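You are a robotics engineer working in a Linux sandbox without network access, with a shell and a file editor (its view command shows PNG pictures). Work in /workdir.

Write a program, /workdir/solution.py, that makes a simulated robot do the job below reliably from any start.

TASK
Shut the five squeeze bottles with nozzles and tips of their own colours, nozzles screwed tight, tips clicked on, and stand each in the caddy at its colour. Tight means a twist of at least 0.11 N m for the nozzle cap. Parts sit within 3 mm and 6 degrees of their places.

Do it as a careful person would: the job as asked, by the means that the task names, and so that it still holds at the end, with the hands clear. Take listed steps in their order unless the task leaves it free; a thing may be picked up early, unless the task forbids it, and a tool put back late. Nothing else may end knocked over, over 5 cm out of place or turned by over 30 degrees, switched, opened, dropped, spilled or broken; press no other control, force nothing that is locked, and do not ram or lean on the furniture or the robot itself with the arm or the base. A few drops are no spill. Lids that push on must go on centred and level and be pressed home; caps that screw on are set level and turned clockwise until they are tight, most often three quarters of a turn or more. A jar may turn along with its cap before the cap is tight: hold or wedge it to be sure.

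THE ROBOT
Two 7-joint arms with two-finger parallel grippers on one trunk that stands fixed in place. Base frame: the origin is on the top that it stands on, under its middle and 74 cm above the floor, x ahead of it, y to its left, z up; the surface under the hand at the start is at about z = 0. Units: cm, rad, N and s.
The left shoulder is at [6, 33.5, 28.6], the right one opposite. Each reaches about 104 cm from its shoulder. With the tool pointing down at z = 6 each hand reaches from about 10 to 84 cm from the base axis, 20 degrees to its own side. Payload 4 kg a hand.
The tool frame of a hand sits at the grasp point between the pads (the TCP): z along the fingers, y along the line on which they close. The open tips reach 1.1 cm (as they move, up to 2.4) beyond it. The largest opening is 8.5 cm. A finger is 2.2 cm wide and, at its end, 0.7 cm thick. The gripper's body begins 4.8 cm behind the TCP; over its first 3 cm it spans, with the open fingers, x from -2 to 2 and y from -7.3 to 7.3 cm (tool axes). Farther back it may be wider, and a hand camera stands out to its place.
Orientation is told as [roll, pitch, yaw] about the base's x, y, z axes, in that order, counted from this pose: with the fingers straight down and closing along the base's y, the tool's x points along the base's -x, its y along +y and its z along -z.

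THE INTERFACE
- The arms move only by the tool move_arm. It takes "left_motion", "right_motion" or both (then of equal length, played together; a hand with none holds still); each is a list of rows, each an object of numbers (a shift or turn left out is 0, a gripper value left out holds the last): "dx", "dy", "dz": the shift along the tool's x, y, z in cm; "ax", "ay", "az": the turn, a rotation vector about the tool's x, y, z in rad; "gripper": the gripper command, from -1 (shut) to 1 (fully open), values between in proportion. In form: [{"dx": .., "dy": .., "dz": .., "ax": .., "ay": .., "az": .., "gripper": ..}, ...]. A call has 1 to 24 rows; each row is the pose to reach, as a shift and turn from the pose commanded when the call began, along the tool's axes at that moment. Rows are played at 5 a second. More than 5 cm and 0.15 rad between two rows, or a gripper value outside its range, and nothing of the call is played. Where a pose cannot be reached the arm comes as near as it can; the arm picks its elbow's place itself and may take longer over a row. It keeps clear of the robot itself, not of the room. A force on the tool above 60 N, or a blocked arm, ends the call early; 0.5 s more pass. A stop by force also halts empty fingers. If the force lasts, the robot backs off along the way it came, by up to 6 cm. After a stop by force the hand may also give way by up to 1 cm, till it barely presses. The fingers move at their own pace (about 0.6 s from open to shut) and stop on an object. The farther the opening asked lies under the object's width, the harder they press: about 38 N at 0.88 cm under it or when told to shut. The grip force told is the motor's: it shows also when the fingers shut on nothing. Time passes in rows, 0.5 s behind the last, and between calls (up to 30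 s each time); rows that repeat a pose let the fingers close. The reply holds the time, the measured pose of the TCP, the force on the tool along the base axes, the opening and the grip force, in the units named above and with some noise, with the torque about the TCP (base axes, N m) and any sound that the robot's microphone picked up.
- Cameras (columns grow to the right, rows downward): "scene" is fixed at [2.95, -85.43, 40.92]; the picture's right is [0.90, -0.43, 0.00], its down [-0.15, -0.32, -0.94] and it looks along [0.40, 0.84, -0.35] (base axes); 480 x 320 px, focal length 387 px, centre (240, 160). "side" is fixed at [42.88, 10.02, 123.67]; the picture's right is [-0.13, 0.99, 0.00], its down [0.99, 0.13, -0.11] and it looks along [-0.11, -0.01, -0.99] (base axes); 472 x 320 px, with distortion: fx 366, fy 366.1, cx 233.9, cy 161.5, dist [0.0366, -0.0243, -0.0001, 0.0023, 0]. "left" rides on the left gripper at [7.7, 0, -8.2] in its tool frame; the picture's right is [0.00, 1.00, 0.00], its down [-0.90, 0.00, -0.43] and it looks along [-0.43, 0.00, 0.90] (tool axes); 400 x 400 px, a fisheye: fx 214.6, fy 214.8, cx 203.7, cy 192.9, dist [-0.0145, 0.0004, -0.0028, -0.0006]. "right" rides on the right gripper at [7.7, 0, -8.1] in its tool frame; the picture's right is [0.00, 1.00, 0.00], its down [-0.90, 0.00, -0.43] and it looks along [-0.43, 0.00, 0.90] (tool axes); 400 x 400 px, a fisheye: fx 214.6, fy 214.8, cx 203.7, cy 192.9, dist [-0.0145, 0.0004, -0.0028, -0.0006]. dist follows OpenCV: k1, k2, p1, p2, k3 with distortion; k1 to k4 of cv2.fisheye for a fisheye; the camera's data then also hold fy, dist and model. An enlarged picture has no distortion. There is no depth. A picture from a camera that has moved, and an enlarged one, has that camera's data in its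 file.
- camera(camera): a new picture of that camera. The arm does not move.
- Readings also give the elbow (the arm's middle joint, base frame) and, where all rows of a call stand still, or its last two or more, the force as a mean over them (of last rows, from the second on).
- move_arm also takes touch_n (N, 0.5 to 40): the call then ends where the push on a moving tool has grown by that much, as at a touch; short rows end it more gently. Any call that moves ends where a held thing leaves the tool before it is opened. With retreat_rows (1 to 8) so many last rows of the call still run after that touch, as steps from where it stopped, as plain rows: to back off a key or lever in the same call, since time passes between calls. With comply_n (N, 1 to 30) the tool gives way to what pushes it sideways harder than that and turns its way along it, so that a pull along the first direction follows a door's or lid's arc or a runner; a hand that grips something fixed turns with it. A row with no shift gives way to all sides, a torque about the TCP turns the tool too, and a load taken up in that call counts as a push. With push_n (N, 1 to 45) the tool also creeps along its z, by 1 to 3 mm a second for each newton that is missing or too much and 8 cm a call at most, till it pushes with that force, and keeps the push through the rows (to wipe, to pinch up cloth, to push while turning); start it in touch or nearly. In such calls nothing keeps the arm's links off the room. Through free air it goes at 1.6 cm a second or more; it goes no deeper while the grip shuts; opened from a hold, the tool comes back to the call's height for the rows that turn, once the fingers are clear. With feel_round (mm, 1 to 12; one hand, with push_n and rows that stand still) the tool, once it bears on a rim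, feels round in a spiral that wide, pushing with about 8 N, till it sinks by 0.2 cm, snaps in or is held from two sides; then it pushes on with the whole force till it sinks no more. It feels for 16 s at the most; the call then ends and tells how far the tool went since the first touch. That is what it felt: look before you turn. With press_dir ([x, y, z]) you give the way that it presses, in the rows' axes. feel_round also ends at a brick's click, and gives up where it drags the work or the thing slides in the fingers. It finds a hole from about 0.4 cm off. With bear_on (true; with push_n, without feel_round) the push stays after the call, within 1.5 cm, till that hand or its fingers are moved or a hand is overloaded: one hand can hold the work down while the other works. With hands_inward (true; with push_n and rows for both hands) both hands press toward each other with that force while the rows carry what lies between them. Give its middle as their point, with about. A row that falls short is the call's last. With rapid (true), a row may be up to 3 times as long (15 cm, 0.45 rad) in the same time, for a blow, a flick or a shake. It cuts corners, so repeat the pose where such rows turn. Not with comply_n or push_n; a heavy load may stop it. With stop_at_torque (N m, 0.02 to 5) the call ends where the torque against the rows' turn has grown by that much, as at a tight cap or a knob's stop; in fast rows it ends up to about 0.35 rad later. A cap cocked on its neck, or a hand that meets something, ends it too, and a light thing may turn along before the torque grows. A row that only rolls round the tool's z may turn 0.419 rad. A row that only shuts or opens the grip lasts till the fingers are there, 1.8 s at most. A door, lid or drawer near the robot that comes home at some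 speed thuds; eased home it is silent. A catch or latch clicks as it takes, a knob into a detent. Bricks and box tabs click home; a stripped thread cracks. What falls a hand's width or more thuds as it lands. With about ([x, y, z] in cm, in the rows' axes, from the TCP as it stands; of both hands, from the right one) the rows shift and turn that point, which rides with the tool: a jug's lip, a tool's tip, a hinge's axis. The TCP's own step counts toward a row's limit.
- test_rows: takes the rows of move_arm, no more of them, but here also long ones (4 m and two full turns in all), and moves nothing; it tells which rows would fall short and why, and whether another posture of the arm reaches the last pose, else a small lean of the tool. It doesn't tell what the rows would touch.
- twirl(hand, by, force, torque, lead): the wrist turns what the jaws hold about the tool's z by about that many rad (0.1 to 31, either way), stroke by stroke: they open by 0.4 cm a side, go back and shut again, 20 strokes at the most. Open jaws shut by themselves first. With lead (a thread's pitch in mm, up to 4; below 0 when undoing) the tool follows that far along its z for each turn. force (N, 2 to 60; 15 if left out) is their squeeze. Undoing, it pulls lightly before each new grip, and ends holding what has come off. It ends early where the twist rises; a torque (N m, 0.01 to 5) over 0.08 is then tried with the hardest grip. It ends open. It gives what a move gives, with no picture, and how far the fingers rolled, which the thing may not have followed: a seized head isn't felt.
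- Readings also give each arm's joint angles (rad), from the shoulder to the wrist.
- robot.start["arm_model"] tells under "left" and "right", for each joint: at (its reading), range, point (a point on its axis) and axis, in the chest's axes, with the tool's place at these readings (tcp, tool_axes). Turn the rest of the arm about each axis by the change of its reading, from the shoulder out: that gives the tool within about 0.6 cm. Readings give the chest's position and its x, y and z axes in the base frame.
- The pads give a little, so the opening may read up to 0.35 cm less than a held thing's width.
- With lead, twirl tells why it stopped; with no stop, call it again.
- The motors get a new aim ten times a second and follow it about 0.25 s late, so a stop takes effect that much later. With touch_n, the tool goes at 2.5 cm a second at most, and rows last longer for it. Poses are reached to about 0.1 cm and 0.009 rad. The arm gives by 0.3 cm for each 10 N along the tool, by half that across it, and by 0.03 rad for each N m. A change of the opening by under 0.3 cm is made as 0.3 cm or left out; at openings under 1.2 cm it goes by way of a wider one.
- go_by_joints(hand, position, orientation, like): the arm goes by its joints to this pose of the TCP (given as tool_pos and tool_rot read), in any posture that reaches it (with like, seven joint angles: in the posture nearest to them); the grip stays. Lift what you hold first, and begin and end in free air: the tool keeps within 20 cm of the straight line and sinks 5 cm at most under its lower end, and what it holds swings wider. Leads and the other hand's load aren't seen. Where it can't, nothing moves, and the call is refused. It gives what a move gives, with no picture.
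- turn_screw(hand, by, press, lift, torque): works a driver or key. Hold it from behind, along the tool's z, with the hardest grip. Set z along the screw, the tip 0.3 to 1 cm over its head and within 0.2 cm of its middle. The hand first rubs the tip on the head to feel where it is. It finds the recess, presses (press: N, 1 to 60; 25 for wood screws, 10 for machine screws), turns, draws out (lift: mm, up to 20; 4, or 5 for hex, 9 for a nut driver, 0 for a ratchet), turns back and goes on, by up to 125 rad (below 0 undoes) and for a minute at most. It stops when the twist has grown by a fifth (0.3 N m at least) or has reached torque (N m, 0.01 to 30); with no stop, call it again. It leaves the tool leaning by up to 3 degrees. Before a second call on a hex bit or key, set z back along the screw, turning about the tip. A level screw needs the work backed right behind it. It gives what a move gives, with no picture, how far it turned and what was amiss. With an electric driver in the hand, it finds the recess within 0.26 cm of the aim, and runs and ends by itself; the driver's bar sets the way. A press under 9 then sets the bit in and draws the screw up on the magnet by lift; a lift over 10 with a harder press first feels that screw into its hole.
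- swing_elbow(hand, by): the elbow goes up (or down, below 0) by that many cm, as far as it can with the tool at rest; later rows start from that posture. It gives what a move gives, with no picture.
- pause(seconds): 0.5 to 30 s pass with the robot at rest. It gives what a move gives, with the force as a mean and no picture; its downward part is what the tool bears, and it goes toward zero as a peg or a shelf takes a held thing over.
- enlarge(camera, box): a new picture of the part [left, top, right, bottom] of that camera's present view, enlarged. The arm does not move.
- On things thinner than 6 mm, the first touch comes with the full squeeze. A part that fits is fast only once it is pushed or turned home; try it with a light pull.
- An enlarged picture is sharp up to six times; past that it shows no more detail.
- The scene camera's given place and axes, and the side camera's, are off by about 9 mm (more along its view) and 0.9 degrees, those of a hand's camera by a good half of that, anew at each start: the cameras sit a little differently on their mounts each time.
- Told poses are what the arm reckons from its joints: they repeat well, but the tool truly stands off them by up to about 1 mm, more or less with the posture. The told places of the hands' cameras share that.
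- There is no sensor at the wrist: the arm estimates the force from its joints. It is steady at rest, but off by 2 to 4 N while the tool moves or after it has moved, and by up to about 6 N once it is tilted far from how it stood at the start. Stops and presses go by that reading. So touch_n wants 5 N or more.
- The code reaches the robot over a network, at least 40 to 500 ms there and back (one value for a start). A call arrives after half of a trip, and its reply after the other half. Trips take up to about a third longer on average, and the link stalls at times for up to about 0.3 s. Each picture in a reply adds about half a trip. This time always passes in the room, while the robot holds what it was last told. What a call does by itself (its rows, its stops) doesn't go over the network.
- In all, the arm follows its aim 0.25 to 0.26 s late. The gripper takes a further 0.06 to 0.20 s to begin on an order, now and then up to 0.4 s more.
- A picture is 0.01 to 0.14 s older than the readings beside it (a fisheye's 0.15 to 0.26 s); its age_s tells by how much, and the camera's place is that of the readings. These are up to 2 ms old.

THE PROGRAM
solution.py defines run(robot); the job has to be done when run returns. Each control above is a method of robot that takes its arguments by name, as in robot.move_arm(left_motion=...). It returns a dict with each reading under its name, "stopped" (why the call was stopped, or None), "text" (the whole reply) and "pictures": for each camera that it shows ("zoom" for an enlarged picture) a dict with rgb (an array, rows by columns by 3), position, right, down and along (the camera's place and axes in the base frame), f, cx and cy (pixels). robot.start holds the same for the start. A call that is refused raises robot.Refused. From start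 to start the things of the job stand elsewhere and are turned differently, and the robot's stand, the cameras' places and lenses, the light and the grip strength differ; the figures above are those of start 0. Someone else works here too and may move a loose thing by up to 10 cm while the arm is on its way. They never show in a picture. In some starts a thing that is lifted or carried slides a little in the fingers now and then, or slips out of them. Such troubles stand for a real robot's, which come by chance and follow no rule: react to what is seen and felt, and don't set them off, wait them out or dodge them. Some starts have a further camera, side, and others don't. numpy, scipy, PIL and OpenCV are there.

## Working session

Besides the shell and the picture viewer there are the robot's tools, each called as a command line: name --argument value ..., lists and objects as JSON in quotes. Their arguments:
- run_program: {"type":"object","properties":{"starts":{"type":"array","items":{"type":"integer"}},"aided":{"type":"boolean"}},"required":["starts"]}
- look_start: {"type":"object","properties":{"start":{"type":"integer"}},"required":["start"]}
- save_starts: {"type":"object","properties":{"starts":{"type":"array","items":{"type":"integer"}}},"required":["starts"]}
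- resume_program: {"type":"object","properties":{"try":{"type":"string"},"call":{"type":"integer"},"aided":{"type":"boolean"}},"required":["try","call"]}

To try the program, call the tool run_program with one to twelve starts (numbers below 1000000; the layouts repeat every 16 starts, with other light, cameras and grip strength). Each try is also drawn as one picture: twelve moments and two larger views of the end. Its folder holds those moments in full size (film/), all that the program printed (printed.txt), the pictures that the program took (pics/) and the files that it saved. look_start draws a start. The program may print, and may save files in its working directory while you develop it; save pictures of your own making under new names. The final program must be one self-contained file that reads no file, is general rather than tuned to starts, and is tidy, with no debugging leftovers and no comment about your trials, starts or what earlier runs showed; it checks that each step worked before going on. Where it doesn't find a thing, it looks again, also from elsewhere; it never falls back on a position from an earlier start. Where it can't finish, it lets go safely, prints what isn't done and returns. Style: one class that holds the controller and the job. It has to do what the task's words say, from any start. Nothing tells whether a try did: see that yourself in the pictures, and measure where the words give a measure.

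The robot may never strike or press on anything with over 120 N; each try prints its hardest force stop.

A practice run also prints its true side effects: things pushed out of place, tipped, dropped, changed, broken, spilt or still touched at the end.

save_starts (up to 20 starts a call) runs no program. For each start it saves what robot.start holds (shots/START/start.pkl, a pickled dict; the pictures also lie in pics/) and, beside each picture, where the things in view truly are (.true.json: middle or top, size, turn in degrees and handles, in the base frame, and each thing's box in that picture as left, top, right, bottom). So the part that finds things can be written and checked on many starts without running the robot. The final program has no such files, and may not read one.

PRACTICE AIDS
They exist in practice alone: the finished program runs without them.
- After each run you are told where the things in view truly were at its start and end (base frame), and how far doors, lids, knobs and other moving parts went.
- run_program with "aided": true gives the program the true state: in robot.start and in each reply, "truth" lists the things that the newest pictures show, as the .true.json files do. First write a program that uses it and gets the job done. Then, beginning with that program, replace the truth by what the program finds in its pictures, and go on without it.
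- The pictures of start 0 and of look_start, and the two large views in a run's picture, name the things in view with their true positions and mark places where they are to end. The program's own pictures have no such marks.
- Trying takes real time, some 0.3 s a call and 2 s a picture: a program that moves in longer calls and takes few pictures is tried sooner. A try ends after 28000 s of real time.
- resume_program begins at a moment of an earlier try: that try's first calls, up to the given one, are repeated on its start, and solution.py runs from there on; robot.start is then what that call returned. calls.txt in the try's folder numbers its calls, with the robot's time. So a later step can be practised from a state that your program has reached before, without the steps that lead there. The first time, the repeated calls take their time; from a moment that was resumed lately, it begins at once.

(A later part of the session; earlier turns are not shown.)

View /workdir/v/a.png

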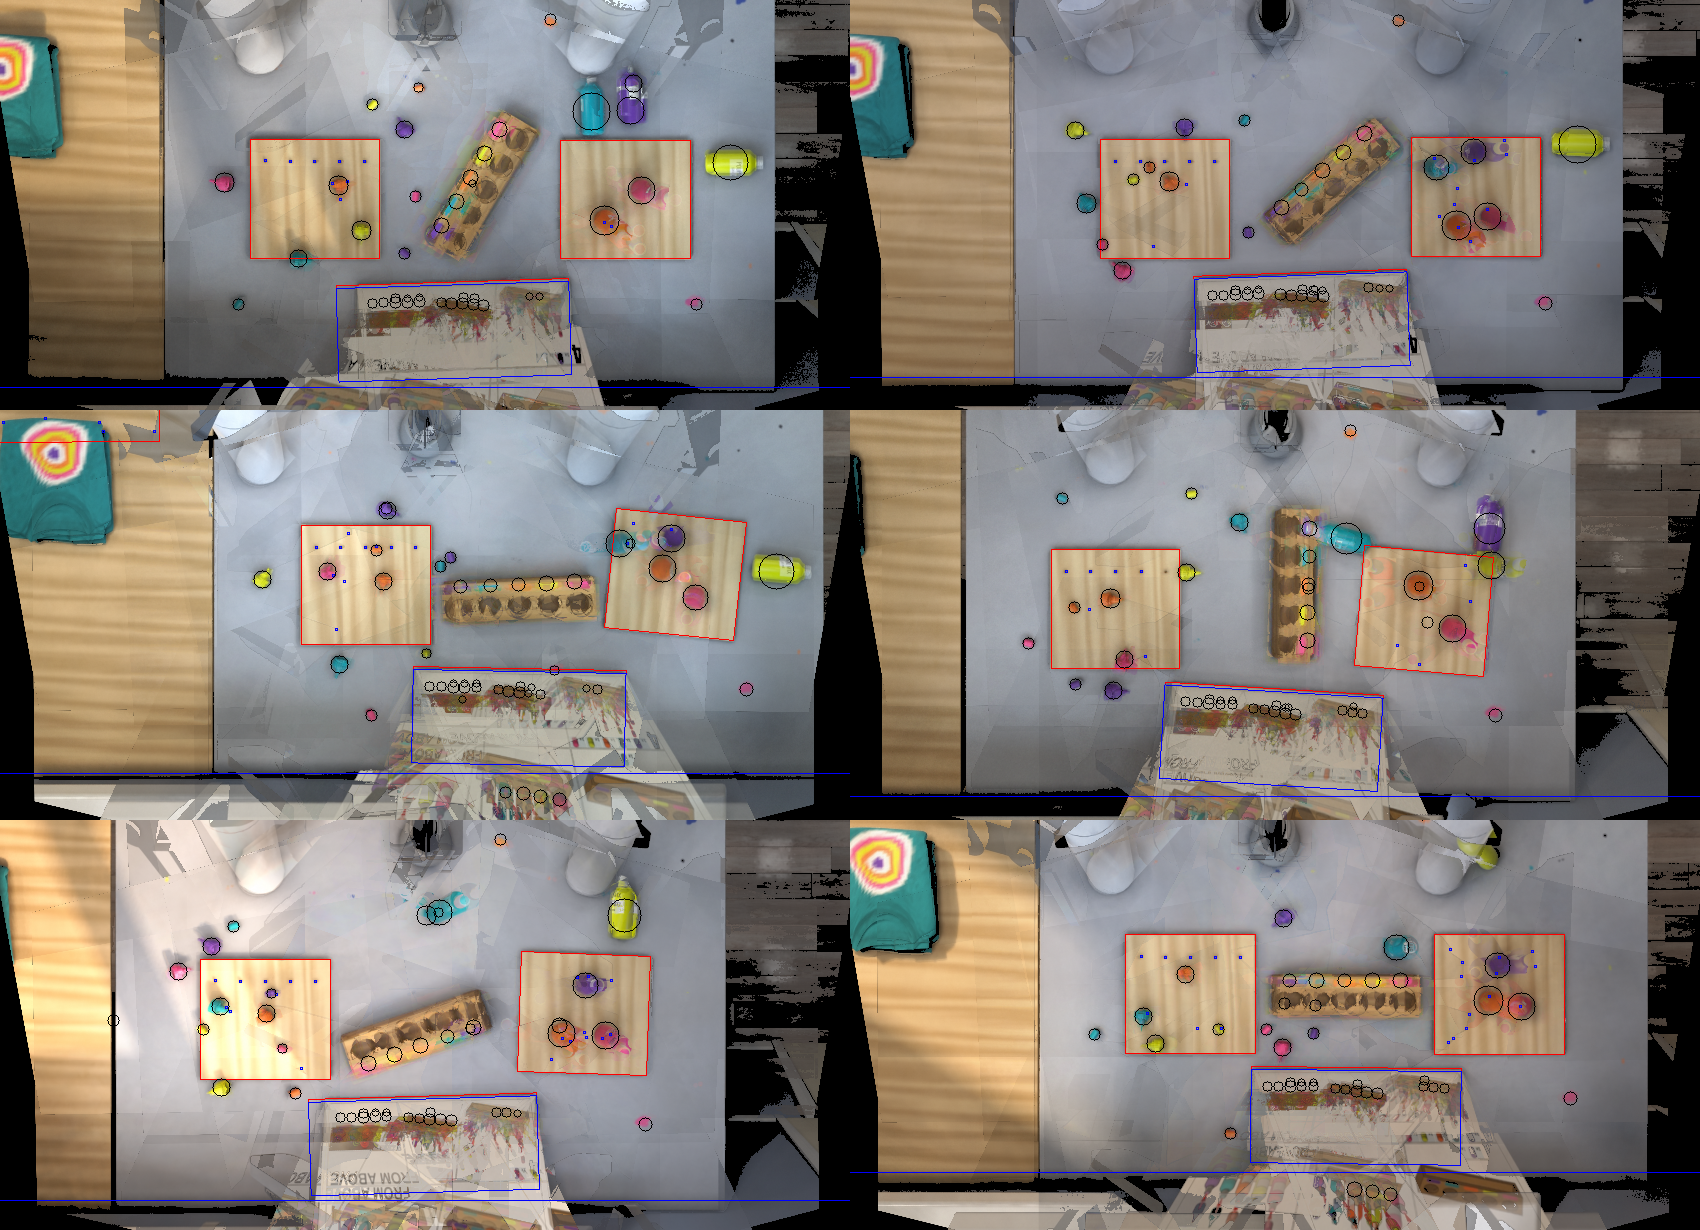

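```bash
cd /workdir && ls && wc -l src/* && cat src/00_head.py src/10_geom.py
```

```text
dev.py
g1.py
k1.py
last.sh
pics
probe2.py
probe_base.py
runs
shots
solution.py
src
start0
t1.py
t2.py
t3.py
t4.py
t5.py
t6.py
util.py
v
zs.py
   86 src/00_head.py
  108 src/10_geom.py
  165 src/20_arm.py
  283 src/30_see.py
  642 total
"""Shuts five squeeze bottles with their nozzles and tips and stands them in the caddy.

Lengths are in cm and poses are 4 x 4 matrices in the base frame.  A bottle, a nozzle
and a tip are solids of revolution, told by the middle of their lower end (``base``)
and the direction to their upper end (``axis``).
"""
import itertools
import warnings
from types import SimpleNamespace as Record

import cv2
import numpy as np
from scipy.optimize import least_squares
from scipy.spatial import cKDTree
from scipy.spatial.transform import Rotation

HANDS = ('left', 'right')
SIDE = {'left': 1, 'right': -1}
UP = np.array([0., 0., 1.])
FINGERS_DOWN = np.diag([-1., 1., -1.])

# The arms
UPPER_ARM, FOREARM, WRIST_TO_TCP = 42.08, 31.44, 30.95
JOINT_SIGNS = {'left': np.array([-1, 1, 1, 1, 1, 1, 1]), 'right': np.array([1, 1, -1, 1, -1, 1, -1])}
LINK_RADIUS = 4.8
FULL_OPENING = 8.5
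LENS = np.array([7.7, 0., -8.2])
LENS_SLANT = np.radians(25.5)


def unit(v):
    return v / np.linalg.norm(v, axis=-1, keepdims=True)


def heading(azimuth):
    return np.array([np.cos(azimuth), np.sin(azimuth), 0.])


def azimuth_of(v):
    return np.arctan2(v[1], v[0])


def turn(rotvec):
    return Rotation.from_rotvec(rotvec).as_matrix()


def turns(axis, angles):
    """Rotation matrices about a coordinate axis, for an array of angles."""
    i, j = (axis + 1) % 3, (axis + 2) % 3
    out = np.zeros(np.shape(angles) + (3, 3))
    out[..., axis, axis] = 1
    out[..., i, i] = out[..., j, j] = np.cos(angles)
    out[..., j, i] = np.sin(angles)
    out[..., i, j] = -np.sin(angles)
    return out


def pose_of(position, axes=np.eye(3)):
    pose = np.eye(4)
    pose[:3, :3], pose[:3, 3] = axes, position
    return pose


def shifted(pose, by):
    return pose_of(pose[:3, 3] + by, pose[:3, :3])


def carried(poses, points):
    """Points given in the frame of one pose or of many, in the base frame."""
    return points @ np.swapaxes(poses[..., :3, :3], -1, -2) + poses[..., None, :3, 3]


def tool_axes(azimuth, tilt=0.):
    """Fingers down with the camera toward the azimuth; a tilt leans the hand to that side."""
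    out = heading(azimuth)
    x, z = np.cos(tilt) * out - np.sin(tilt) * UP, -np.sin(tilt) * out - np.cos(tilt) * UP
    return np.column_stack([x, np.cross(z, x), z])


def viewpoint(target, azimuth, slant, distance):
    """The tool pose whose camera looks at the target from that azimuth, slanted from above."""
    axes = tool_axes(azimuth, slant - LENS_SLANT)
    lens = target + distance * (np.sin(slant) * heading(azimuth) + np.cos(slant) * UP)
    return pose_of(lens - axes @ LENS, axes)


# Paint colours: lowest hue, highest hue and least saturation; then the same where the picture is burnt out
COLOURS = {'pink': ((-45, 2, .36), (-55, 0, .22)), 'yellow': ((47, 80, .45), (50, 80, .34)),
           'orange': ((7, 26.5, .45), (7, 30, .40)), 'teal': ((160, 200, .36), (160, 200, .22)),
           'purple': ((248, 300, .30), (255, 300, .25))}
WOOD = ((24, 50, .20), (28, 64, .10))

# Convex pieces of each kind of thing, as circles (height, radius) about its axis
SHAPES = {'bottle': [[(0, 1.9), (.15, 2.05), (8.65, 2.05), (9.1, 1.8), (9.5, 1.15)]],
          'nozzle': [[(0, 1.36), (.08, 1.4), (1.5, 1.4), (1.62, 1.27)], [(1.6, .68), (2.72, .53)],
                     [(2.7, .29), (3.8, .29), (4, .17)]],
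          'tip': [[(0, .58), (.07, .65), (1.68, .65), (1.83, .58), (1.9, .44)]]}
NECK = [(9.4, .95), (11, .95)]
LENGTH = {'bottle': 11., 'nozzle': 4., 'tip': 1.9}
RADIUS = {'bottle': 2.05, 'nozzle': 1.4, 'tip': .65}
NOZZLE_LOOSE, NOZZLE_TIGHT, TIP_SEAT = 10.25, 9.7, 12.45      # heights over the bottle's foot
CADDY_SIZE = np.array([29.2, 8., 4.2])
CADDY_FLOOR, HOLE_RADIUS, HOLE_PITCH, LABEL_TO_HOLE, HOLE_TO_MIDDLE = 1., 2.17, 5.5, 3.72, 1.1
LEAFLET_SIZE = (42., 19.3, 27.)
BOARD_HEIGHT, PEG_HEIGHT = .9, 1.1


def colour_mask(view, limits):
    if not hasattr(view, 'hsv'):
        view.hsv = cv2.cvtColor(cv2.GaussianBlur(view.rgb.astype(np.float32) / 255, (0, 0), .7), cv2.COLOR_RGB2HSV)
    hue, saturation, value = np.moveaxis(view.hsv, -1, 0)
    plain, burnt = [((hue - low) % 360 < high - low) & (saturation > least) for low, high, least in limits]
    return (np.where(value > .97, burnt, plain) & (value > .1)).astype(np.uint8)


def paint_mask(view, colour):
    return cv2.morphologyEx(colour_mask(view, COLOURS[colour]), cv2.MORPH_OPEN, np.ones((3, 3), np.uint8))


def meet(origin_a, ray_a, origin_b, ray_b):
    """Where two rays come nearest, and by how much they miss each other."""
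    normal = np.cross(ray_a, ray_b)
    size = np.maximum(np.linalg.norm(normal, axis=-1, keepdims=True), 1e-6)
    gap = origin_b - origin_a
    far = np.sum(np.cross(gap, ray_b) * normal, -1, keepdims=True) / size ** 2
    miss = np.sum(gap * normal, -1, keepdims=True) / size
    return origin_a + far * ray_a + miss * normal / size / 2, miss[..., 0]


def ray_distance(origins, rays, base, axis, pieces):
    """By how much each ray passes the outline of a solid of revolution; below zero inside it."""
    cosine = rays @ axis
    sine = np.sqrt(np.maximum(1 - cosine ** 2, 1e-9))
    offset = origins - base
    offset = offset - np.sum(offset * rays, -1, keepdims=True) * rays
    along = offset @ axis / sine
    across = np.sqrt(np.maximum(np.sum(offset ** 2, -1) - along ** 2, 0))
    angle = np.radians(np.r_[-90, -87:-80:4, -76:-10:7, -8, -4, 0, 4, 8, 13:80:7, 83, 87, 90])
    rise, run = np.sin(angle), np.cos(angle)
    place = across[:, None] * run + along[:, None] * rise
    stretch = np.sqrt(run ** 2 + cosine[:, None] ** 2 * rise ** 2)
    climb = sine[:, None] * rise
    return np.min([(place - np.max([h * climb + r * stretch for h, r in piece], 0)).max(1) for piece in pieces], 0)


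def frame_about(axis):
    """Axes whose z is the given direction and whose y is level."""
    y = unit(np.cross(UP, axis)) if abs(axis[2]) < .9999 else np.array([0., 1., 0.])
    x = unit(np.cross(y, axis))
    return np.column_stack([x, np.cross(axis, x), axis])


def thing_of(kind, colour, base, axis, mounted=()):
    """A bottle, nozzle or tip; mounted lists the (kind, height) of what sits on a bottle."""
    return Record(kind=kind, colour=colour, base=np.array(base, float), axis=np.array(axis, float), mounted=list(mounted))


def moved(thing, pose):
    return thing_of(thing.kind, thing.colour, carried(pose, thing.base[None])[0], pose[:3, :3] @ thing.axis, thing.mounted)


def middle(thing):
    return thing.base + thing.axis * {'bottle': 4.6, 'nozzle': 1.25, 'tip': .95}[thing.kind]


def painted_pieces(thing):
    return [[(h + height, r) for h, r in piece] for kind, height in [(thing.kind, 0)] + thing.mounted for piece in SHAPES[kind]]


def surface(thing, spacing):
    """Points that cover the thing's skin."""
    rings = []
    for piece in painted_pieces(thing) + [NECK] * (thing.kind == 'bottle'):
        corners = np.array([(piece[0][0], 0), *piece, (piece[-1][0], 0)])
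        for a, b in zip(corners, corners[1:]):
            for height, radius in np.linspace(a, b, 1 + int(np.linalg.norm(b - a) / spacing), endpoint=False):
                angles = np.linspace(0, 2 * np.pi, 4 + int(6.3 * radius / spacing), endpoint=False)
                rings.append(np.c_[radius * np.cos(angles), radius * np.sin(angles), np.full(len(angles), height)])
    return carried(pose_of(thing.base, frame_about(thing.axis)), np.concatenate(rings))


# The height map of the table top
CELL, MAP_CORNER, MAP_SHAPE = .2, np.array([-30., -105.]), (600, 1050)


def cells(points):
    index = np.clip(np.rint((points[..., :2] - MAP_CORNER) / CELL).astype(int), 0, np.array(MAP_SHAPE) - 1)
    return index[..., 0], index[..., 1]


def map_points():
    return MAP_CORNER + CELL * np.stack(np.indices(MAP_SHAPE), -1)
```

```bash
cd /workdir && cat src/20_arm.py src/30_see.py
```

```text
class Setback(Exception):
    """A step did not work; the job takes stock and tries again."""


class BottleJob:
    """The controller of the two arms and the job that they do."""

    def __init__(self, robot):
        self.robot = robot
        self.reading = robot.start
        chest = np.array(robot.start['chest position'])
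        arms = robot.start['arm_model']
        self.shoulder = {h: chest + [*arms[h]['point'][0][:2], arms[h]['point'][1][2]] for h in HANDS}
        self.joint_range = {h: np.array(arms[h]['range']) for h in HANDS}
        self.fisheye = {h: robot.start['pictures'][h] for h in HANDS}
        self.lens_error = {h: np.zeros(6) for h in HANDS}
        self.held = dict.fromkeys(HANDS)
        self.snapped = False

    # ------------------------------------------------------------------ readings and plain moves

    def call(self, control, **arguments):
        try:
            reply = getattr(self.robot, control)(**arguments)
        except self.robot.Refused as refusal:
            raise Setback(f'{control} was refused: {refusal}') from None
        if 'left_tool_pos' in reply:
            self.reading = reply
        self.snapped |= any(sound in str(reply.get('heard')) for sound in ('snap', 'click'))
        return reply

    def tool(self, hand):
        axes = Rotation.from_euler('xyz', self.reading[f'{hand}_tool_rot']).as_matrix() @ FINGERS_DOWN
        return pose_of(self.reading[f'{hand}_tool_pos'], axes)

    def joints(self, hand):
        return np.array(self.reading[f'{hand}_joint angles'])

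    def opening(self, hand):
        return self.reading[f'{hand}_gripper_width']

    def error_to(self, hand, pose):
        """The shift and the turn from the tool to a pose, in the tool's axes."""
        delta = np.linalg.inv(self.tool(hand)) @ pose
        return delta[:3, 3], Rotation.from_matrix(delta[:3, :3]).as_rotvec()

    def move(self, hand, pose, step=3., **options):
        """Moves in a straight line and tells why the move was stopped, if it was."""
        shift, twist = self.error_to(hand, pose)
        count = int(min(24, 1 + max(np.linalg.norm(shift) / step, np.linalg.norm(twist) / 0.12)))
        rows = [dict(zip(('dx', 'dy', 'dz', 'ax', 'ay', 'az'), (np.r_[shift, twist] * k / count).tolist()))
                for k in range(1, count + 1)]
        return self.call('move_arm', **{f'{hand}_motion': rows}, **options)['stopped']

    def go(self, hand, pose, tolerance=None):
        """Moves through free air; with a tolerance, corrects until the reading is that near."""
        for _ in range(4):
            stopped = self.move(hand, pose)
            if stopped:
                raise Setback(f'the {hand} hand was stopped: {stopped}')
            shift, twist = map(np.linalg.norm, self.error_to(hand, pose))
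            if shift < (tolerance or 0.5) and twist < 0.03:
                return
        if shift > 0.5 or twist > 0.05:
            raise Setback(f'the {hand} hand falls short')

    def grip(self, hand, width):
        command = float(np.clip(2 * width / FULL_OPENING - 1, -1, 1))
        self.call('move_arm', **{f'{hand}_motion': [{'gripper': command}] * 2})
        return self.opening(hand)

    # ------------------------------------------------------------------ kinematics

    def inverse(self, hand, poses):
        """Joint angles (poses, postures, 7) for all elbow swings and branches, and the swings."""
        swing, flip_shoulder, flip_wrist = np.array(list(
            itertools.product(np.linspace(-1.35, 1.35, 13), (1, -1), (1, -1)))).T
        axes = poses[:, None, :3, :3]
        line = poses[:, None, :3, 3] - WRIST_TO_TCP * axes[..., 2] - self.shoulder[hand]
        length = np.linalg.norm(line, axis=-1, keepdims=True)
        along = line / length
        cosine = np.clip((UPPER_ARM ** 2 + length ** 2 - FOREARM ** 2) / (2 * UPPER_ARM * length), -1, 1)
        high = unit(UP + [0, 0.3 * SIDE[hand], 0] - (along @ (UP + [0, 0.3 * SIDE[hand], 0]))[..., None] * along)
        out = np.cos(swing)[:, None] * high + np.sin(swing)[:, None] * np.cross(along, high)
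        sine = np.sqrt(1 - cosine ** 2)
        upper, across = cosine * along + sine * out, sine * along - cosine * out
        bend = np.arccos(np.clip(np.sum(unit(line - UPPER_ARM * upper) * upper, -1), -1, 1))
        frame = np.stack([across, np.cross(upper, across), upper], -1)
        wrist = np.swapaxes(frame @ turns(1, bend), -1, -2) @ axes @ np.diag([-1., -1., 1.])

        def zyz(m, sign):
            return [np.arctan2(sign * m[..., 1, 2], sign * m[..., 0, 2]),
                    sign * np.arccos(np.clip(m[..., 2, 2], -1, 1)),
                    np.arctan2(sign * m[..., 2, 1], -sign * m[..., 2, 0])]

        return np.stack(zyz(frame, flip_shoulder) + [bend] + zyz(wrist, flip_wrist), -1) * JOINT_SIGNS[hand], swing

    def forward(self, hand, joints):
        """The elbow, the wrist and the tool's pose for joint angles (..., 7)."""
        a = np.moveaxis(joints * JOINT_SIGNS[hand], -1, 0)
        upper = turns(2, a[0]) @ turns(1, a[1]) @ turns(2, a[2])
        fore = upper @ turns(1, a[3])
        axes = fore @ turns(2, a[4]) @ turns(1, a[5]) @ turns(2, a[6]) @ np.diag([-1., -1., 1.])
        elbow = self.shoulder[hand] + UPPER_ARM * upper[..., 2]
        wrist = elbow + FOREARM * fore[..., 2]
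        pose = np.zeros(joints.shape[:-1] + (4, 4))
        pose[..., :3, :3], pose[..., :3, 3], pose[..., 3, 3] = axes, wrist + WRIST_TO_TCP * axes[..., 2], 1
        return elbow, wrist, pose

    def postures(self, hand, poses):
        """Joint angles at the first pose from which straight moves reach the others; best first, with costs."""
        joints, swing = self.inverse(hand, np.array(poses))
        low, high = self.joint_range[hand].T
        margin = np.minimum(joints - low, high - joints).min((0, 2))
        smooth = np.abs(np.diff(joints, axis=0)).max((0, 2), initial=0) < 1.5
        elbow, wrist, _ = self.forward(hand, joints)
        forearm = elbow[..., None, :] + np.linspace(0, 1, 7)[:, None] * (wrist - elbow)[..., None, :]
        free = (self.headroom(forearm, 6.5) > LINK_RADIUS + 1.5).all(0)
        valid = (margin > 0.08) & smooth & free & (joints[..., 3].min(0) > 0.3)
        cost = (0.8 * swing ** 2 + 0.35 * np.abs(joints[0] - self.joints(hand)).max(-1)
                + 4 * np.maximum(0, 0.35 - margin) + 2 * np.maximum(0, 0.4 - np.abs(joints[..., 5]).min(0)))
        order = [k for k in np.argsort(cost) if valid[k]]
        return joints[0, order], cost[order]

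    def go_by_joints(self, hand, pose, like):
        with warnings.catch_warnings():
            warnings.simplefilter('ignore')
            angles = Rotation.from_matrix(pose[:3, :3] @ FINGERS_DOWN).as_euler('xyz')
        stopped = self.call('go_by_joints', hand=hand, position=pose[:3, 3].tolist(),
                            orientation=angles.tolist(), like=like.tolist())['stopped']
        if stopped:
            raise Setback(f'the {hand} arm was stopped: {stopped}')

    # ------------------------------------------------------------------ pictures

    def enlarge(self, hand, box):
        shot = self.call('enlarge', camera=hand, box=[int(round(v)) for v in box])['pictures']['zoom']
        return Record(hand=hand, rgb=shot['rgb'], f=shot['f'], centre=np.array([shot['cx'], shot['cy']]),
                      told=pose_of(shot['position'], np.column_stack([shot['right'], shot['down'], shot['along']])))

    def wide_view(self, hand):
        """Four enlarged quarters of the middle of the camera's view, joined into one picture."""
        cx, cy = self.fisheye[hand]['cx'], self.fisheye[hand]['cy']
        size, f = 840, 500.
        joined = np.zeros((size, size, 3), np.uint8)
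        for sx, sy in itertools.product((-1, 1), (-1, 1)):
            tile = self.enlarge(hand, [*np.minimum([cx - sx, cy - sy], [cx + sx * 134, cy + sy * 134]),
                                       *np.maximum([cx - sx, cy - sy], [cx + sx * 134, cy + sy * 134])])
            scale = f / tile.f
            warp = np.c_[scale * np.eye(2), size / 2 - scale * tile.centre]
            part = np.s_[(sy > 0) * size // 2:(1 + (sy > 0)) * size // 2, (sx > 0) * size // 2:(1 + (sx > 0)) * size // 2]
            joined[part] = cv2.warpAffine(tile.rgb, warp, (size, size))[part]
        return Record(hand=hand, rgb=joined, f=f, centre=np.full(2, size / 2), told=tile.told)

    def close_view(self, hand, point, radius):
        """An enlarged picture of the ball of that radius round the point."""
        x, y, z = self.tool(hand)[:3, :3].T @ (point - self.tool(hand)[:3, 3]) - LENS
        seen = np.array([y, -x * np.cos(LENS_SLANT) - z * np.sin(LENS_SLANT), z * np.cos(LENS_SLANT) - x * np.sin(LENS_SLANT)])
        camera = self.fisheye[hand]
        off = np.hypot(*seen[:2]) + 1e-9
        middle = [camera['cx'], camera['cy']] + camera['f'] * np.arctan2(off, seen[2]) * seen[:2] / off
        half = np.clip(camera['f'] * radius / np.linalg.norm(seen), 30, 120)
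        middle = np.clip(middle, half, np.array(camera['rgb'].shape[1::-1]) - half)
        return self.enlarge(hand, [*(middle - half), *(middle + half)])

    def camera(self, view):
        error = self.lens_error[view.hand]
        return view.told @ pose_of(error[:3], turn(error[3:]))

    def rays(self, view, pixels):
        camera = self.camera(view)
        rays = unit(np.c_[(pixels - view.centre + .5) / view.f, np.ones(len(pixels))]) @ camera[:3, :3].T
        return np.broadcast_to(camera[:3, 3], rays.shape), rays

    def project(self, view, points):
        camera = self.camera(view)
        seen = (points - camera[:3, 3]) @ camera[:3, :3]
        return view.centre - .5 + view.f * seen[..., :2] / np.maximum(seen[..., 2:], 1e-3)

    def match_features(self, views):
        """Pairs of views with the pixels at which both show the same spots of the table top."""
        sift = cv2.SIFT_create(1500, contrastThreshold=.015, enable_precise_upscale=True)
        found = [sift.detectAndCompute(cv2.cvtColor(view.rgb, cv2.COLOR_RGB2GRAY), None) for view in views]
        pairs = []
        for (a, (spots_a, marks_a)), (b, (spots_b, marks_b)) in itertools.combinations(zip(views, found), 2):
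            if min(len(spots_a), len(spots_b)) < 10:
                continue
            best = [m for m, n in cv2.BFMatcher().knnMatch(marks_a, marks_b, k=2) if m.distance < .75 * n.distance]
            at_a = np.array([spots_a[m.queryIdx].pt for m in best]).reshape(-1, 2)
            at_b = np.array([spots_b[m.trainIdx].pt for m in best]).reshape(-1, 2)
            points, miss = meet(*self.rays(a, at_a), *self.rays(b, at_b))
            good = (np.abs(miss) < 2.5) & (np.abs(points - [33, 0, 12]) < [45, 90, 16]).all(1)
            if good.sum() >= 5:
                pairs.append((a, at_a[good], b, at_b[good]))
        return pairs

    def calibrate(self, views):
        """Finds how both cameras sit on their mounts, and gives the spots in space that this rests on."""
        pairs = self.match_features(views)

        def spots():
            return [np.concatenate(part) for part in zip(*[
                meet(*self.rays(a, at_a), *self.rays(b, at_b)) for a, at_a, b, at_b in pairs])]

        weights = np.concatenate([np.full(len(pair[1]), min(1., np.sqrt(40 / len(pair[1])))) for pair in pairs])

        def residuals(errors, scale):
            self.lens_error = dict(zip(HANDS, errors.reshape(2, 6)))
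            miss = spots()[1] / scale
            return np.r_[weights * np.sign(miss) * np.sqrt(np.log1p(miss ** 2)), errors / np.tile(np.repeat([.5, .009], 3), 2)]

        errors = np.concatenate([self.lens_error[hand] for hand in HANDS])
        for scale in (.8, .25, .08):
            errors = least_squares(residuals, errors, args=(scale,), x_scale=np.tile(np.repeat([1, .02], 3), 2)).x
        self.lens_error = dict(zip(HANDS, errors.reshape(2, 6)))
        points, miss = spots()
        return points[np.abs(miss) < .15]

    # ------------------------------------------------------------------ outlines

    def blobs(self, view, colour):
        """The patches of one paint colour: their line of sight, solid angle and border pixels."""
        cache = vars(view).setdefault('blobs', {})
        if colour not in cache:
            cache[colour] = []
            for contour in cv2.findContours(paint_mask(view, colour), cv2.RETR_EXTERNAL, cv2.CHAIN_APPROX_NONE)[0]:
                moments = cv2.moments(contour)
                if moments['m00'] >= 20:
                    pixel = np.array([moments['m10'], moments['m01']]) / moments['m00']
                    border = contour[:, 0].astype(float)
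                    inside = ((border > 1) & (border < len(view.rgb) - 2)).all(1)
                    slant = 1 + np.sum((pixel - view.centre) ** 2) / view.f ** 2
                    cache[colour].append(Record(view=view, pixel=pixel, border=border[inside],
                                                angle=(moments['m00'] + len(border) / 2) / view.f ** 2 / slant ** 1.5))
        return cache[colour]

    def outline(self, views, colour, point, reach, count=110):
        """The rays along the borders of that colour which pass within reach of the point."""
        found = []
        for view in views:
            pixels = np.concatenate([np.zeros((0, 2))] + [blob.border for blob in self.blobs(view, colour)])
            origins, rays = self.rays(view, pixels)
            near = np.flatnonzero(np.linalg.norm(np.cross(point - origins, rays), axis=1) < reach)
            if len(near) >= 12:
                near = near[np.linspace(0, len(near) - 1, min(count, len(near))).astype(int)]
                pixel = np.linalg.norm(point - origins[0]) / view.f
                found.append(np.c_[origins[near], rays[near], np.full((len(near), 2), [pixel, view.hand == 'left'])])
        if not found:
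            raise Setback(f'nothing {colour} is in view')
        found = np.concatenate(found)
        return Record(origins=found[:, :3], rays=found[:, 3:6], pixel=found[:, 6], from_left=found[:, 7:])

    @staticmethod
    def misfit(things, outline, shift=0.):
        """How far each ray lies off the things' common outline, in units of what is to be expected."""
        origins = outline.origins + outline.from_left * shift
        distance = np.min([ray_distance(origins, outline.rays, t.base, t.axis, painted_pieces(t)) for t in things], 0)
        return (distance + outline.pixel / 2) / (.03 + .8 * outline.pixel)

    def fit(self, things, outline, leeway=(3., 1.), camera_leeway=0., scales=(8., 2.5, 1.)):
        """Shifts and tilts the things into the outline; gives them and the share of it that they explain.

        leeway tells how far (cm, rad) they are expected to lie off; camera_leeway, how far the cameras disagree.
        """
        frames = [frame_about(thing.axis)[:, :2] for thing in things]
        spread = np.r_[np.tile(np.repeat(leeway, (3, 2)), len(things)), [camera_leeway] * 3 * bool(camera_leeway)]

        def placed(x):
            out = []
            for thing, frame, change in zip(things, frames, x[:5 * len(things)].reshape(-1, 5)):
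                axis = unit(thing.axis + frame @ change[3:])
                base = middle(thing) + change[:3] - axis * np.linalg.norm(middle(thing) - thing.base)
                out.append(thing_of(thing.kind, thing.colour, base, axis, thing.mounted))
            return out, x[-3:] if camera_leeway else 0.

        def residuals(x, scale):
            trial, shift = placed(x)
            error = self.misfit(trial, outline, shift)
            return np.r_[np.sign(error) * np.sqrt(np.log1p((error / scale) ** 2)), x / spread / scale]

        x = np.zeros(len(spread))
        for scale in scales:
            x = least_squares(residuals, x, args=(scale,), diff_step=1e-4, x_scale=np.minimum(spread, .3),
                              ftol=1e-3, max_nfev=25).x
        fitted, shift = placed(x)
        return fitted, float(np.mean(np.exp(-self.misfit(fitted, outline, shift) ** 2 / 2)))

    def locate(self, like, point, views, count=110):
        """Fits a thing near the point without knowing how it lies."""
        outline = self.outline(views, like.colour, point, {'bottle': 10., 'nozzle': 3.6, 'tip': 1.9}[like.kind], count)
        reach = np.linalg.norm(middle(like) - like.base)
        axes = [UP, -UP] + [heading(a) for a in np.arange(12) * np.pi / 6]
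        starts = [thing_of(like.kind, like.colour, point - reach * axis + along * axis, axis, like.mounted)
                  for axis in axes for along in ((-2, 0, 2) if like.kind == 'bottle' else (0,))]
        starts.sort(key=lambda start: np.log1p((self.misfit([start], outline) / 4) ** 2).mean())
        rough = [self.fit([start], outline, scales=(4.,)) for start in starts[:6 if like.kind == 'bottle' else 3]]
        best = max(rough, key=lambda result: result[1])[0][0]
        other_way = thing_of(best.kind, best.colour, 2 * middle(best) - best.base, -best.axis, best.mounted)
        (thing,), share = max((self.fit([start], outline, scales=(3., 1.)) for start in (best, other_way)),
                              key=lambda result: result[1])
        return thing, share

    def spots(self, views, colour):
        """Places where patches of one colour from several views meet: (point, area, views), largest first."""
        blobs = [blob for view in views for blob in self.blobs(view, colour)]
        if len(blobs) < 2:
            return []
        origins, rays = (np.concatenate(part) for part in zip(*[self.rays(b.view, b.pixel[None]) for b in blobs]))
        angles = np.array([blob.angle for blob in blobs])
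        number = np.array([[view is blob.view for view in views].index(True) for blob in blobs])
        a, b = np.triu_indices(len(blobs), 1)
        points, miss = meet(origins[a], rays[a], origins[b], rays[b])
        keep = ((np.linalg.norm(origins[a] - origins[b], axis=1) > 6) & (np.abs(miss) < 2.5)
                & (np.abs(points - [33, 0, 5]) < [42, 85, 6]).all(1))
        points, a, b = points[keep], a[keep], b[keep]
        offsets = points[:, None] - origins
        areas = angles * np.sum(offsets ** 2, -1)
        area = np.sqrt(areas[np.arange(len(a)), a] * areas[np.arange(len(a)), b])[:, None]
        off = np.linalg.norm(np.cross(offsets, rays), axis=-1) / (.2 + .035 * area)
        weights = np.exp(-off ** 2 - np.log(areas / area) ** 2) * (area > .7) * (area < 70)
        found = []
        while len(points) and weights.sum(1).max() > 1.:
            best = np.argmax(weights.sum(1))
            members = weights[best] > .1
            if len(set(number[members])) > 1:
                across = weights[best, :, None, None] * (np.eye(3) - rays[:, :, None] * rays[:, None])
                point = np.linalg.solve(across.sum(0) + 1e-6 * np.eye(3), np.einsum('nij,nj->i', across, origins))
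                found.append((point, np.median(areas[best, members]), [views[n] for n in set(number[members])]))
            weights[:, members] = 0
        return sorted(found, key=lambda spot: -spot[1])

    # ------------------------------------------------------------------ the table top

    def from_above(self, view, image, height, corner=MAP_CORNER, cell=CELL, shape=MAP_SHAPE):
        """An image of the view, laid out on a level plane like the height map."""
        camera = self.camera(view)
        plane = np.column_stack([[0, cell, 0], [cell, 0, 0], [*corner, height] - camera[:3, 3]])
        lens = np.array([[view.f, 0, view.centre[0] - .5], [0, view.f, view.centre[1] - .5], [0, 0, 1]])
        warp = lens @ camera[:3, :3].T @ plane
        ahead = np.add.outer(warp[2, 1] * np.arange(shape[0]), warp[2, 0] * np.arange(shape[1])) + warp[2, 2] > 1
        return cv2.warpPerspective(image, warp, shape[::-1], flags=cv2.INTER_LINEAR | cv2.WARP_INVERSE_MAP) * ahead

    def brightness(self, view, points):
        """The picture's brightness at these points; not a number where it does not show them."""
        pixels = self.project(view, points).astype(np.float32).reshape(1, -1, 2)
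        grey = cv2.cvtColor(view.rgb, cv2.COLOR_RGB2GRAY).astype(np.float32) + 4
        return cv2.remap(grey, pixels, None, cv2.INTER_LINEAR, borderValue=np.nan).reshape(points.shape[:-1])

    def find_leaflet(self, points):
        """The heights of the leaflet, a leaning sheet among the spots, and of the sill and window behind it."""
        width, depth, height = LEAFLET_SIZE
        points = points[points[:, 2] > 1.5]
        trios = points[np.random.default_rng(0).integers(len(points), size=(3000, 3))]
        normals = np.cross(trios[:, 1] - trios[:, 0], trios[:, 2] - trios[:, 0])
        normals *= np.sign(normals[:, 2:]) / (np.linalg.norm(normals, axis=1, keepdims=True) + 1e-9)
        near = np.abs(points @ normals.T - np.sum(normals * trios[:, 0], 1)) < .3
        on_sheet = points[near[:, np.argmax(near.sum(0) * (np.abs(normals[:, 2] - .5) < .2))]]
        if len(on_sheet) < 25:
            raise Setback('the leaflet was not found')
        centre = np.median(on_sheet, 0)
        on_sheet = on_sheet[cKDTree(on_sheet).query(on_sheet, 4)[0][:, -1] < 4]
        normal = np.linalg.svd(on_sheet - on_sheet.mean(0), full_matrices=False)[2][2]
        normal *= np.sign(normal[2])
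        back = -unit(normal[:2])
        side = np.array([-back[1], back[0]])
        slope = np.hypot(*normal[:2]) / normal[2]
        front = on_sheet.mean(0)[:2] @ back - on_sheet[:, 2].mean() / slope
        low, high = np.sort(on_sheet[:, :2] @ side)[[1, -2]]
        margin = max(1., width - 1.2 - (high - low))
        behind, along = map_points() @ back - front, map_points() @ side
        sheet = (behind > -.3) & (behind < depth) & (along > low - margin) & (along < high + margin)
        heights = np.where(sheet, np.clip(behind * slope + .8, 0, height), 0)
        sill = map_points()[..., 0] - (centre[0] - centre[2] / slope + depth + 1.5)
        return np.maximum(heights, np.where(sill > 11, 150, np.where(sill > 0, 18, 0)))

    def find_caddy(self, views, spots):
        """The caddy's pose from its row of labels, and the place in that row of each colour."""
        labels = [(colour, point) for colour in COLOURS for point, area, _ in spots[colour]
                  if abs(point[2] - CADDY_SIZE[2]) < .45 and 3 < area < 8]
        points = np.array([point[:2] for _, point in labels])
        rows = []
            along = unit(b - a)
            for first in range(-2, 2):
                slots = np.rint((points - a) @ along / HOLE_PITCH) + first
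                members = (np.linalg.norm(a + np.outer(slots - first, along * HOLE_PITCH) - points, axis=1) < .45) & (np.abs(slots) <= 2)
                if len(set(slots[members])) >= 3:
                    step, origin = np.polyfit(slots[members], points[members], 1)
                    axes = turn(UP * azimuth_of(step))
                    pose = pose_of([*origin, 0] + axes[:, 1] * (LABEL_TO_HOLE - HOLE_TO_MIDDLE), axes)
                    rims = sum(self.rim_contrast(views, self.hole(pose, slot)) for slot in range(-2, 3))
                    rows.append((rims + .1 * members.sum(), pose, {labels[k][0]: slots[k] for k in np.flatnonzero(members)}))
        if not rows:
            raise Setback('the caddy was not found')
        _, pose, slots = max(rows, key=lambda row: row[0])
        missing = [colour for colour in COLOURS if colour not in slots]

        def seen(colour, slot):
            label = self.hole(pose, slot) - LABEL_TO_HOLE * pose[:3, 1] + np.outer(np.linspace(-1.5, 1.5, 7), pose[:3, 0])
            return sum(self.coverage(view, colour, label) for view in views)

        orders = itertools.permutations([slot for slot in range(-2, 3) if slot not in slots.values()], len(missing))
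        slots.update(zip(missing, max(orders, key=lambda order: sum(map(seen, missing, order)))))
        return Record(pose=pose, slots=slots)

    @staticmethod
    def hole(pose, slot):
        return carried(pose, np.array([[slot * HOLE_PITCH, HOLE_TO_MIDDLE, CADDY_SIZE[2]]]))[0]

    def rim_contrast(self, views, centres, width=.3):
        """How well a hole's rim, light outside and dark inside, shows round each centre."""
        ring = np.array([heading(a) for a in np.linspace(0, 2 * np.pi, 36, endpoint=False)])
        steps = [np.log(self.brightness(view, centres[..., None, :] + (HOLE_RADIUS + width) * ring)
                        / self.brightness(view, centres[..., None, :] + (HOLE_RADIUS - width) * ring)) for view in views]
        return np.nan_to_num(np.clip(steps, -.1, .5)).mean((0, -1))

    def coverage(self, view, colour, points):
        """The share of the points at which the view shows that colour."""
        pixels = np.rint(self.project(view, points)).astype(int)
        inside = ((pixels >= 0) & (pixels < len(view.rgb))).all(1)
        return paint_mask(view, colour)[pixels[inside, 1], pixels[inside, 0]].sum() / len(points)

    def find_boards(self, views):
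        """The heights of the wooden boards and of the pegs that stand on them."""
        box = carried(self.caddy.pose, np.array(list(itertools.product((-.51, .51), (-.53, .53), (0, 1)))) * CADDY_SIZE)
        wood, known, dark = np.zeros((3,) + MAP_SHAPE, np.float32)
        for view in views:
            plain = np.ones(view.rgb.shape[:2], np.uint8)
            cv2.fillConvexPoly(plain, cv2.convexHull(np.clip(self.project(view, box), -1e4, 1e4).astype(np.int32)), 0)
            plain &= 1 - cv2.dilate(np.max([paint_mask(view, colour) for colour in COLOURS], 0), np.ones((3, 3), np.uint8))
            value = view.hsv[..., 2]
            around = cv2.medianBlur((255 * value).astype(np.uint8), 15) / 255
            plain &= around > .3
            wood += self.from_above(view, np.float32(colour_mask(view, WOOD) & plain), BOARD_HEIGHT)
            known += self.from_above(view, np.float32(plain), BOARD_HEIGHT)
            dark += self.from_above(view, np.float32(plain * np.clip(1 - value / (around + .01), 0, .4)), BOARD_HEIGHT + .25)
        mask = cv2.morphologyEx(np.uint8(wood > .5 * known + .1), cv2.MORPH_OPEN, np.ones((9, 9), np.uint8))
        boards = np.zeros(MAP_SHAPE, np.uint8)
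        for contour in cv2.findContours(mask, cv2.RETR_EXTERNAL, cv2.CHAIN_APPROX_SIMPLE)[0]:
            rectangle = cv2.minAreaRect(contour)
            if 12 < min(rectangle[1]) * CELL and max(rectangle[1]) * CELL < 36:
                cv2.fillConvexPoly(boards, np.rint(cv2.boxPoints(rectangle)).astype(np.int32), 1)
        dark = dark / (known + .5) * cv2.erode(boards, np.ones((7, 7), np.uint8))
        ring = np.zeros((11, 11), np.uint8)
        cv2.circle(ring, (5, 5), 4, 1)
        pegs = np.uint8((dark == cv2.dilate(dark, np.ones((5, 5), np.uint8))) & (dark > .08) & (cv2.dilate(dark, ring) < .5 * dark))
        return boards * BOARD_HEIGHT + cv2.dilate(pegs, np.ones((3, 3), np.uint8)) * PEG_HEIGHT
```

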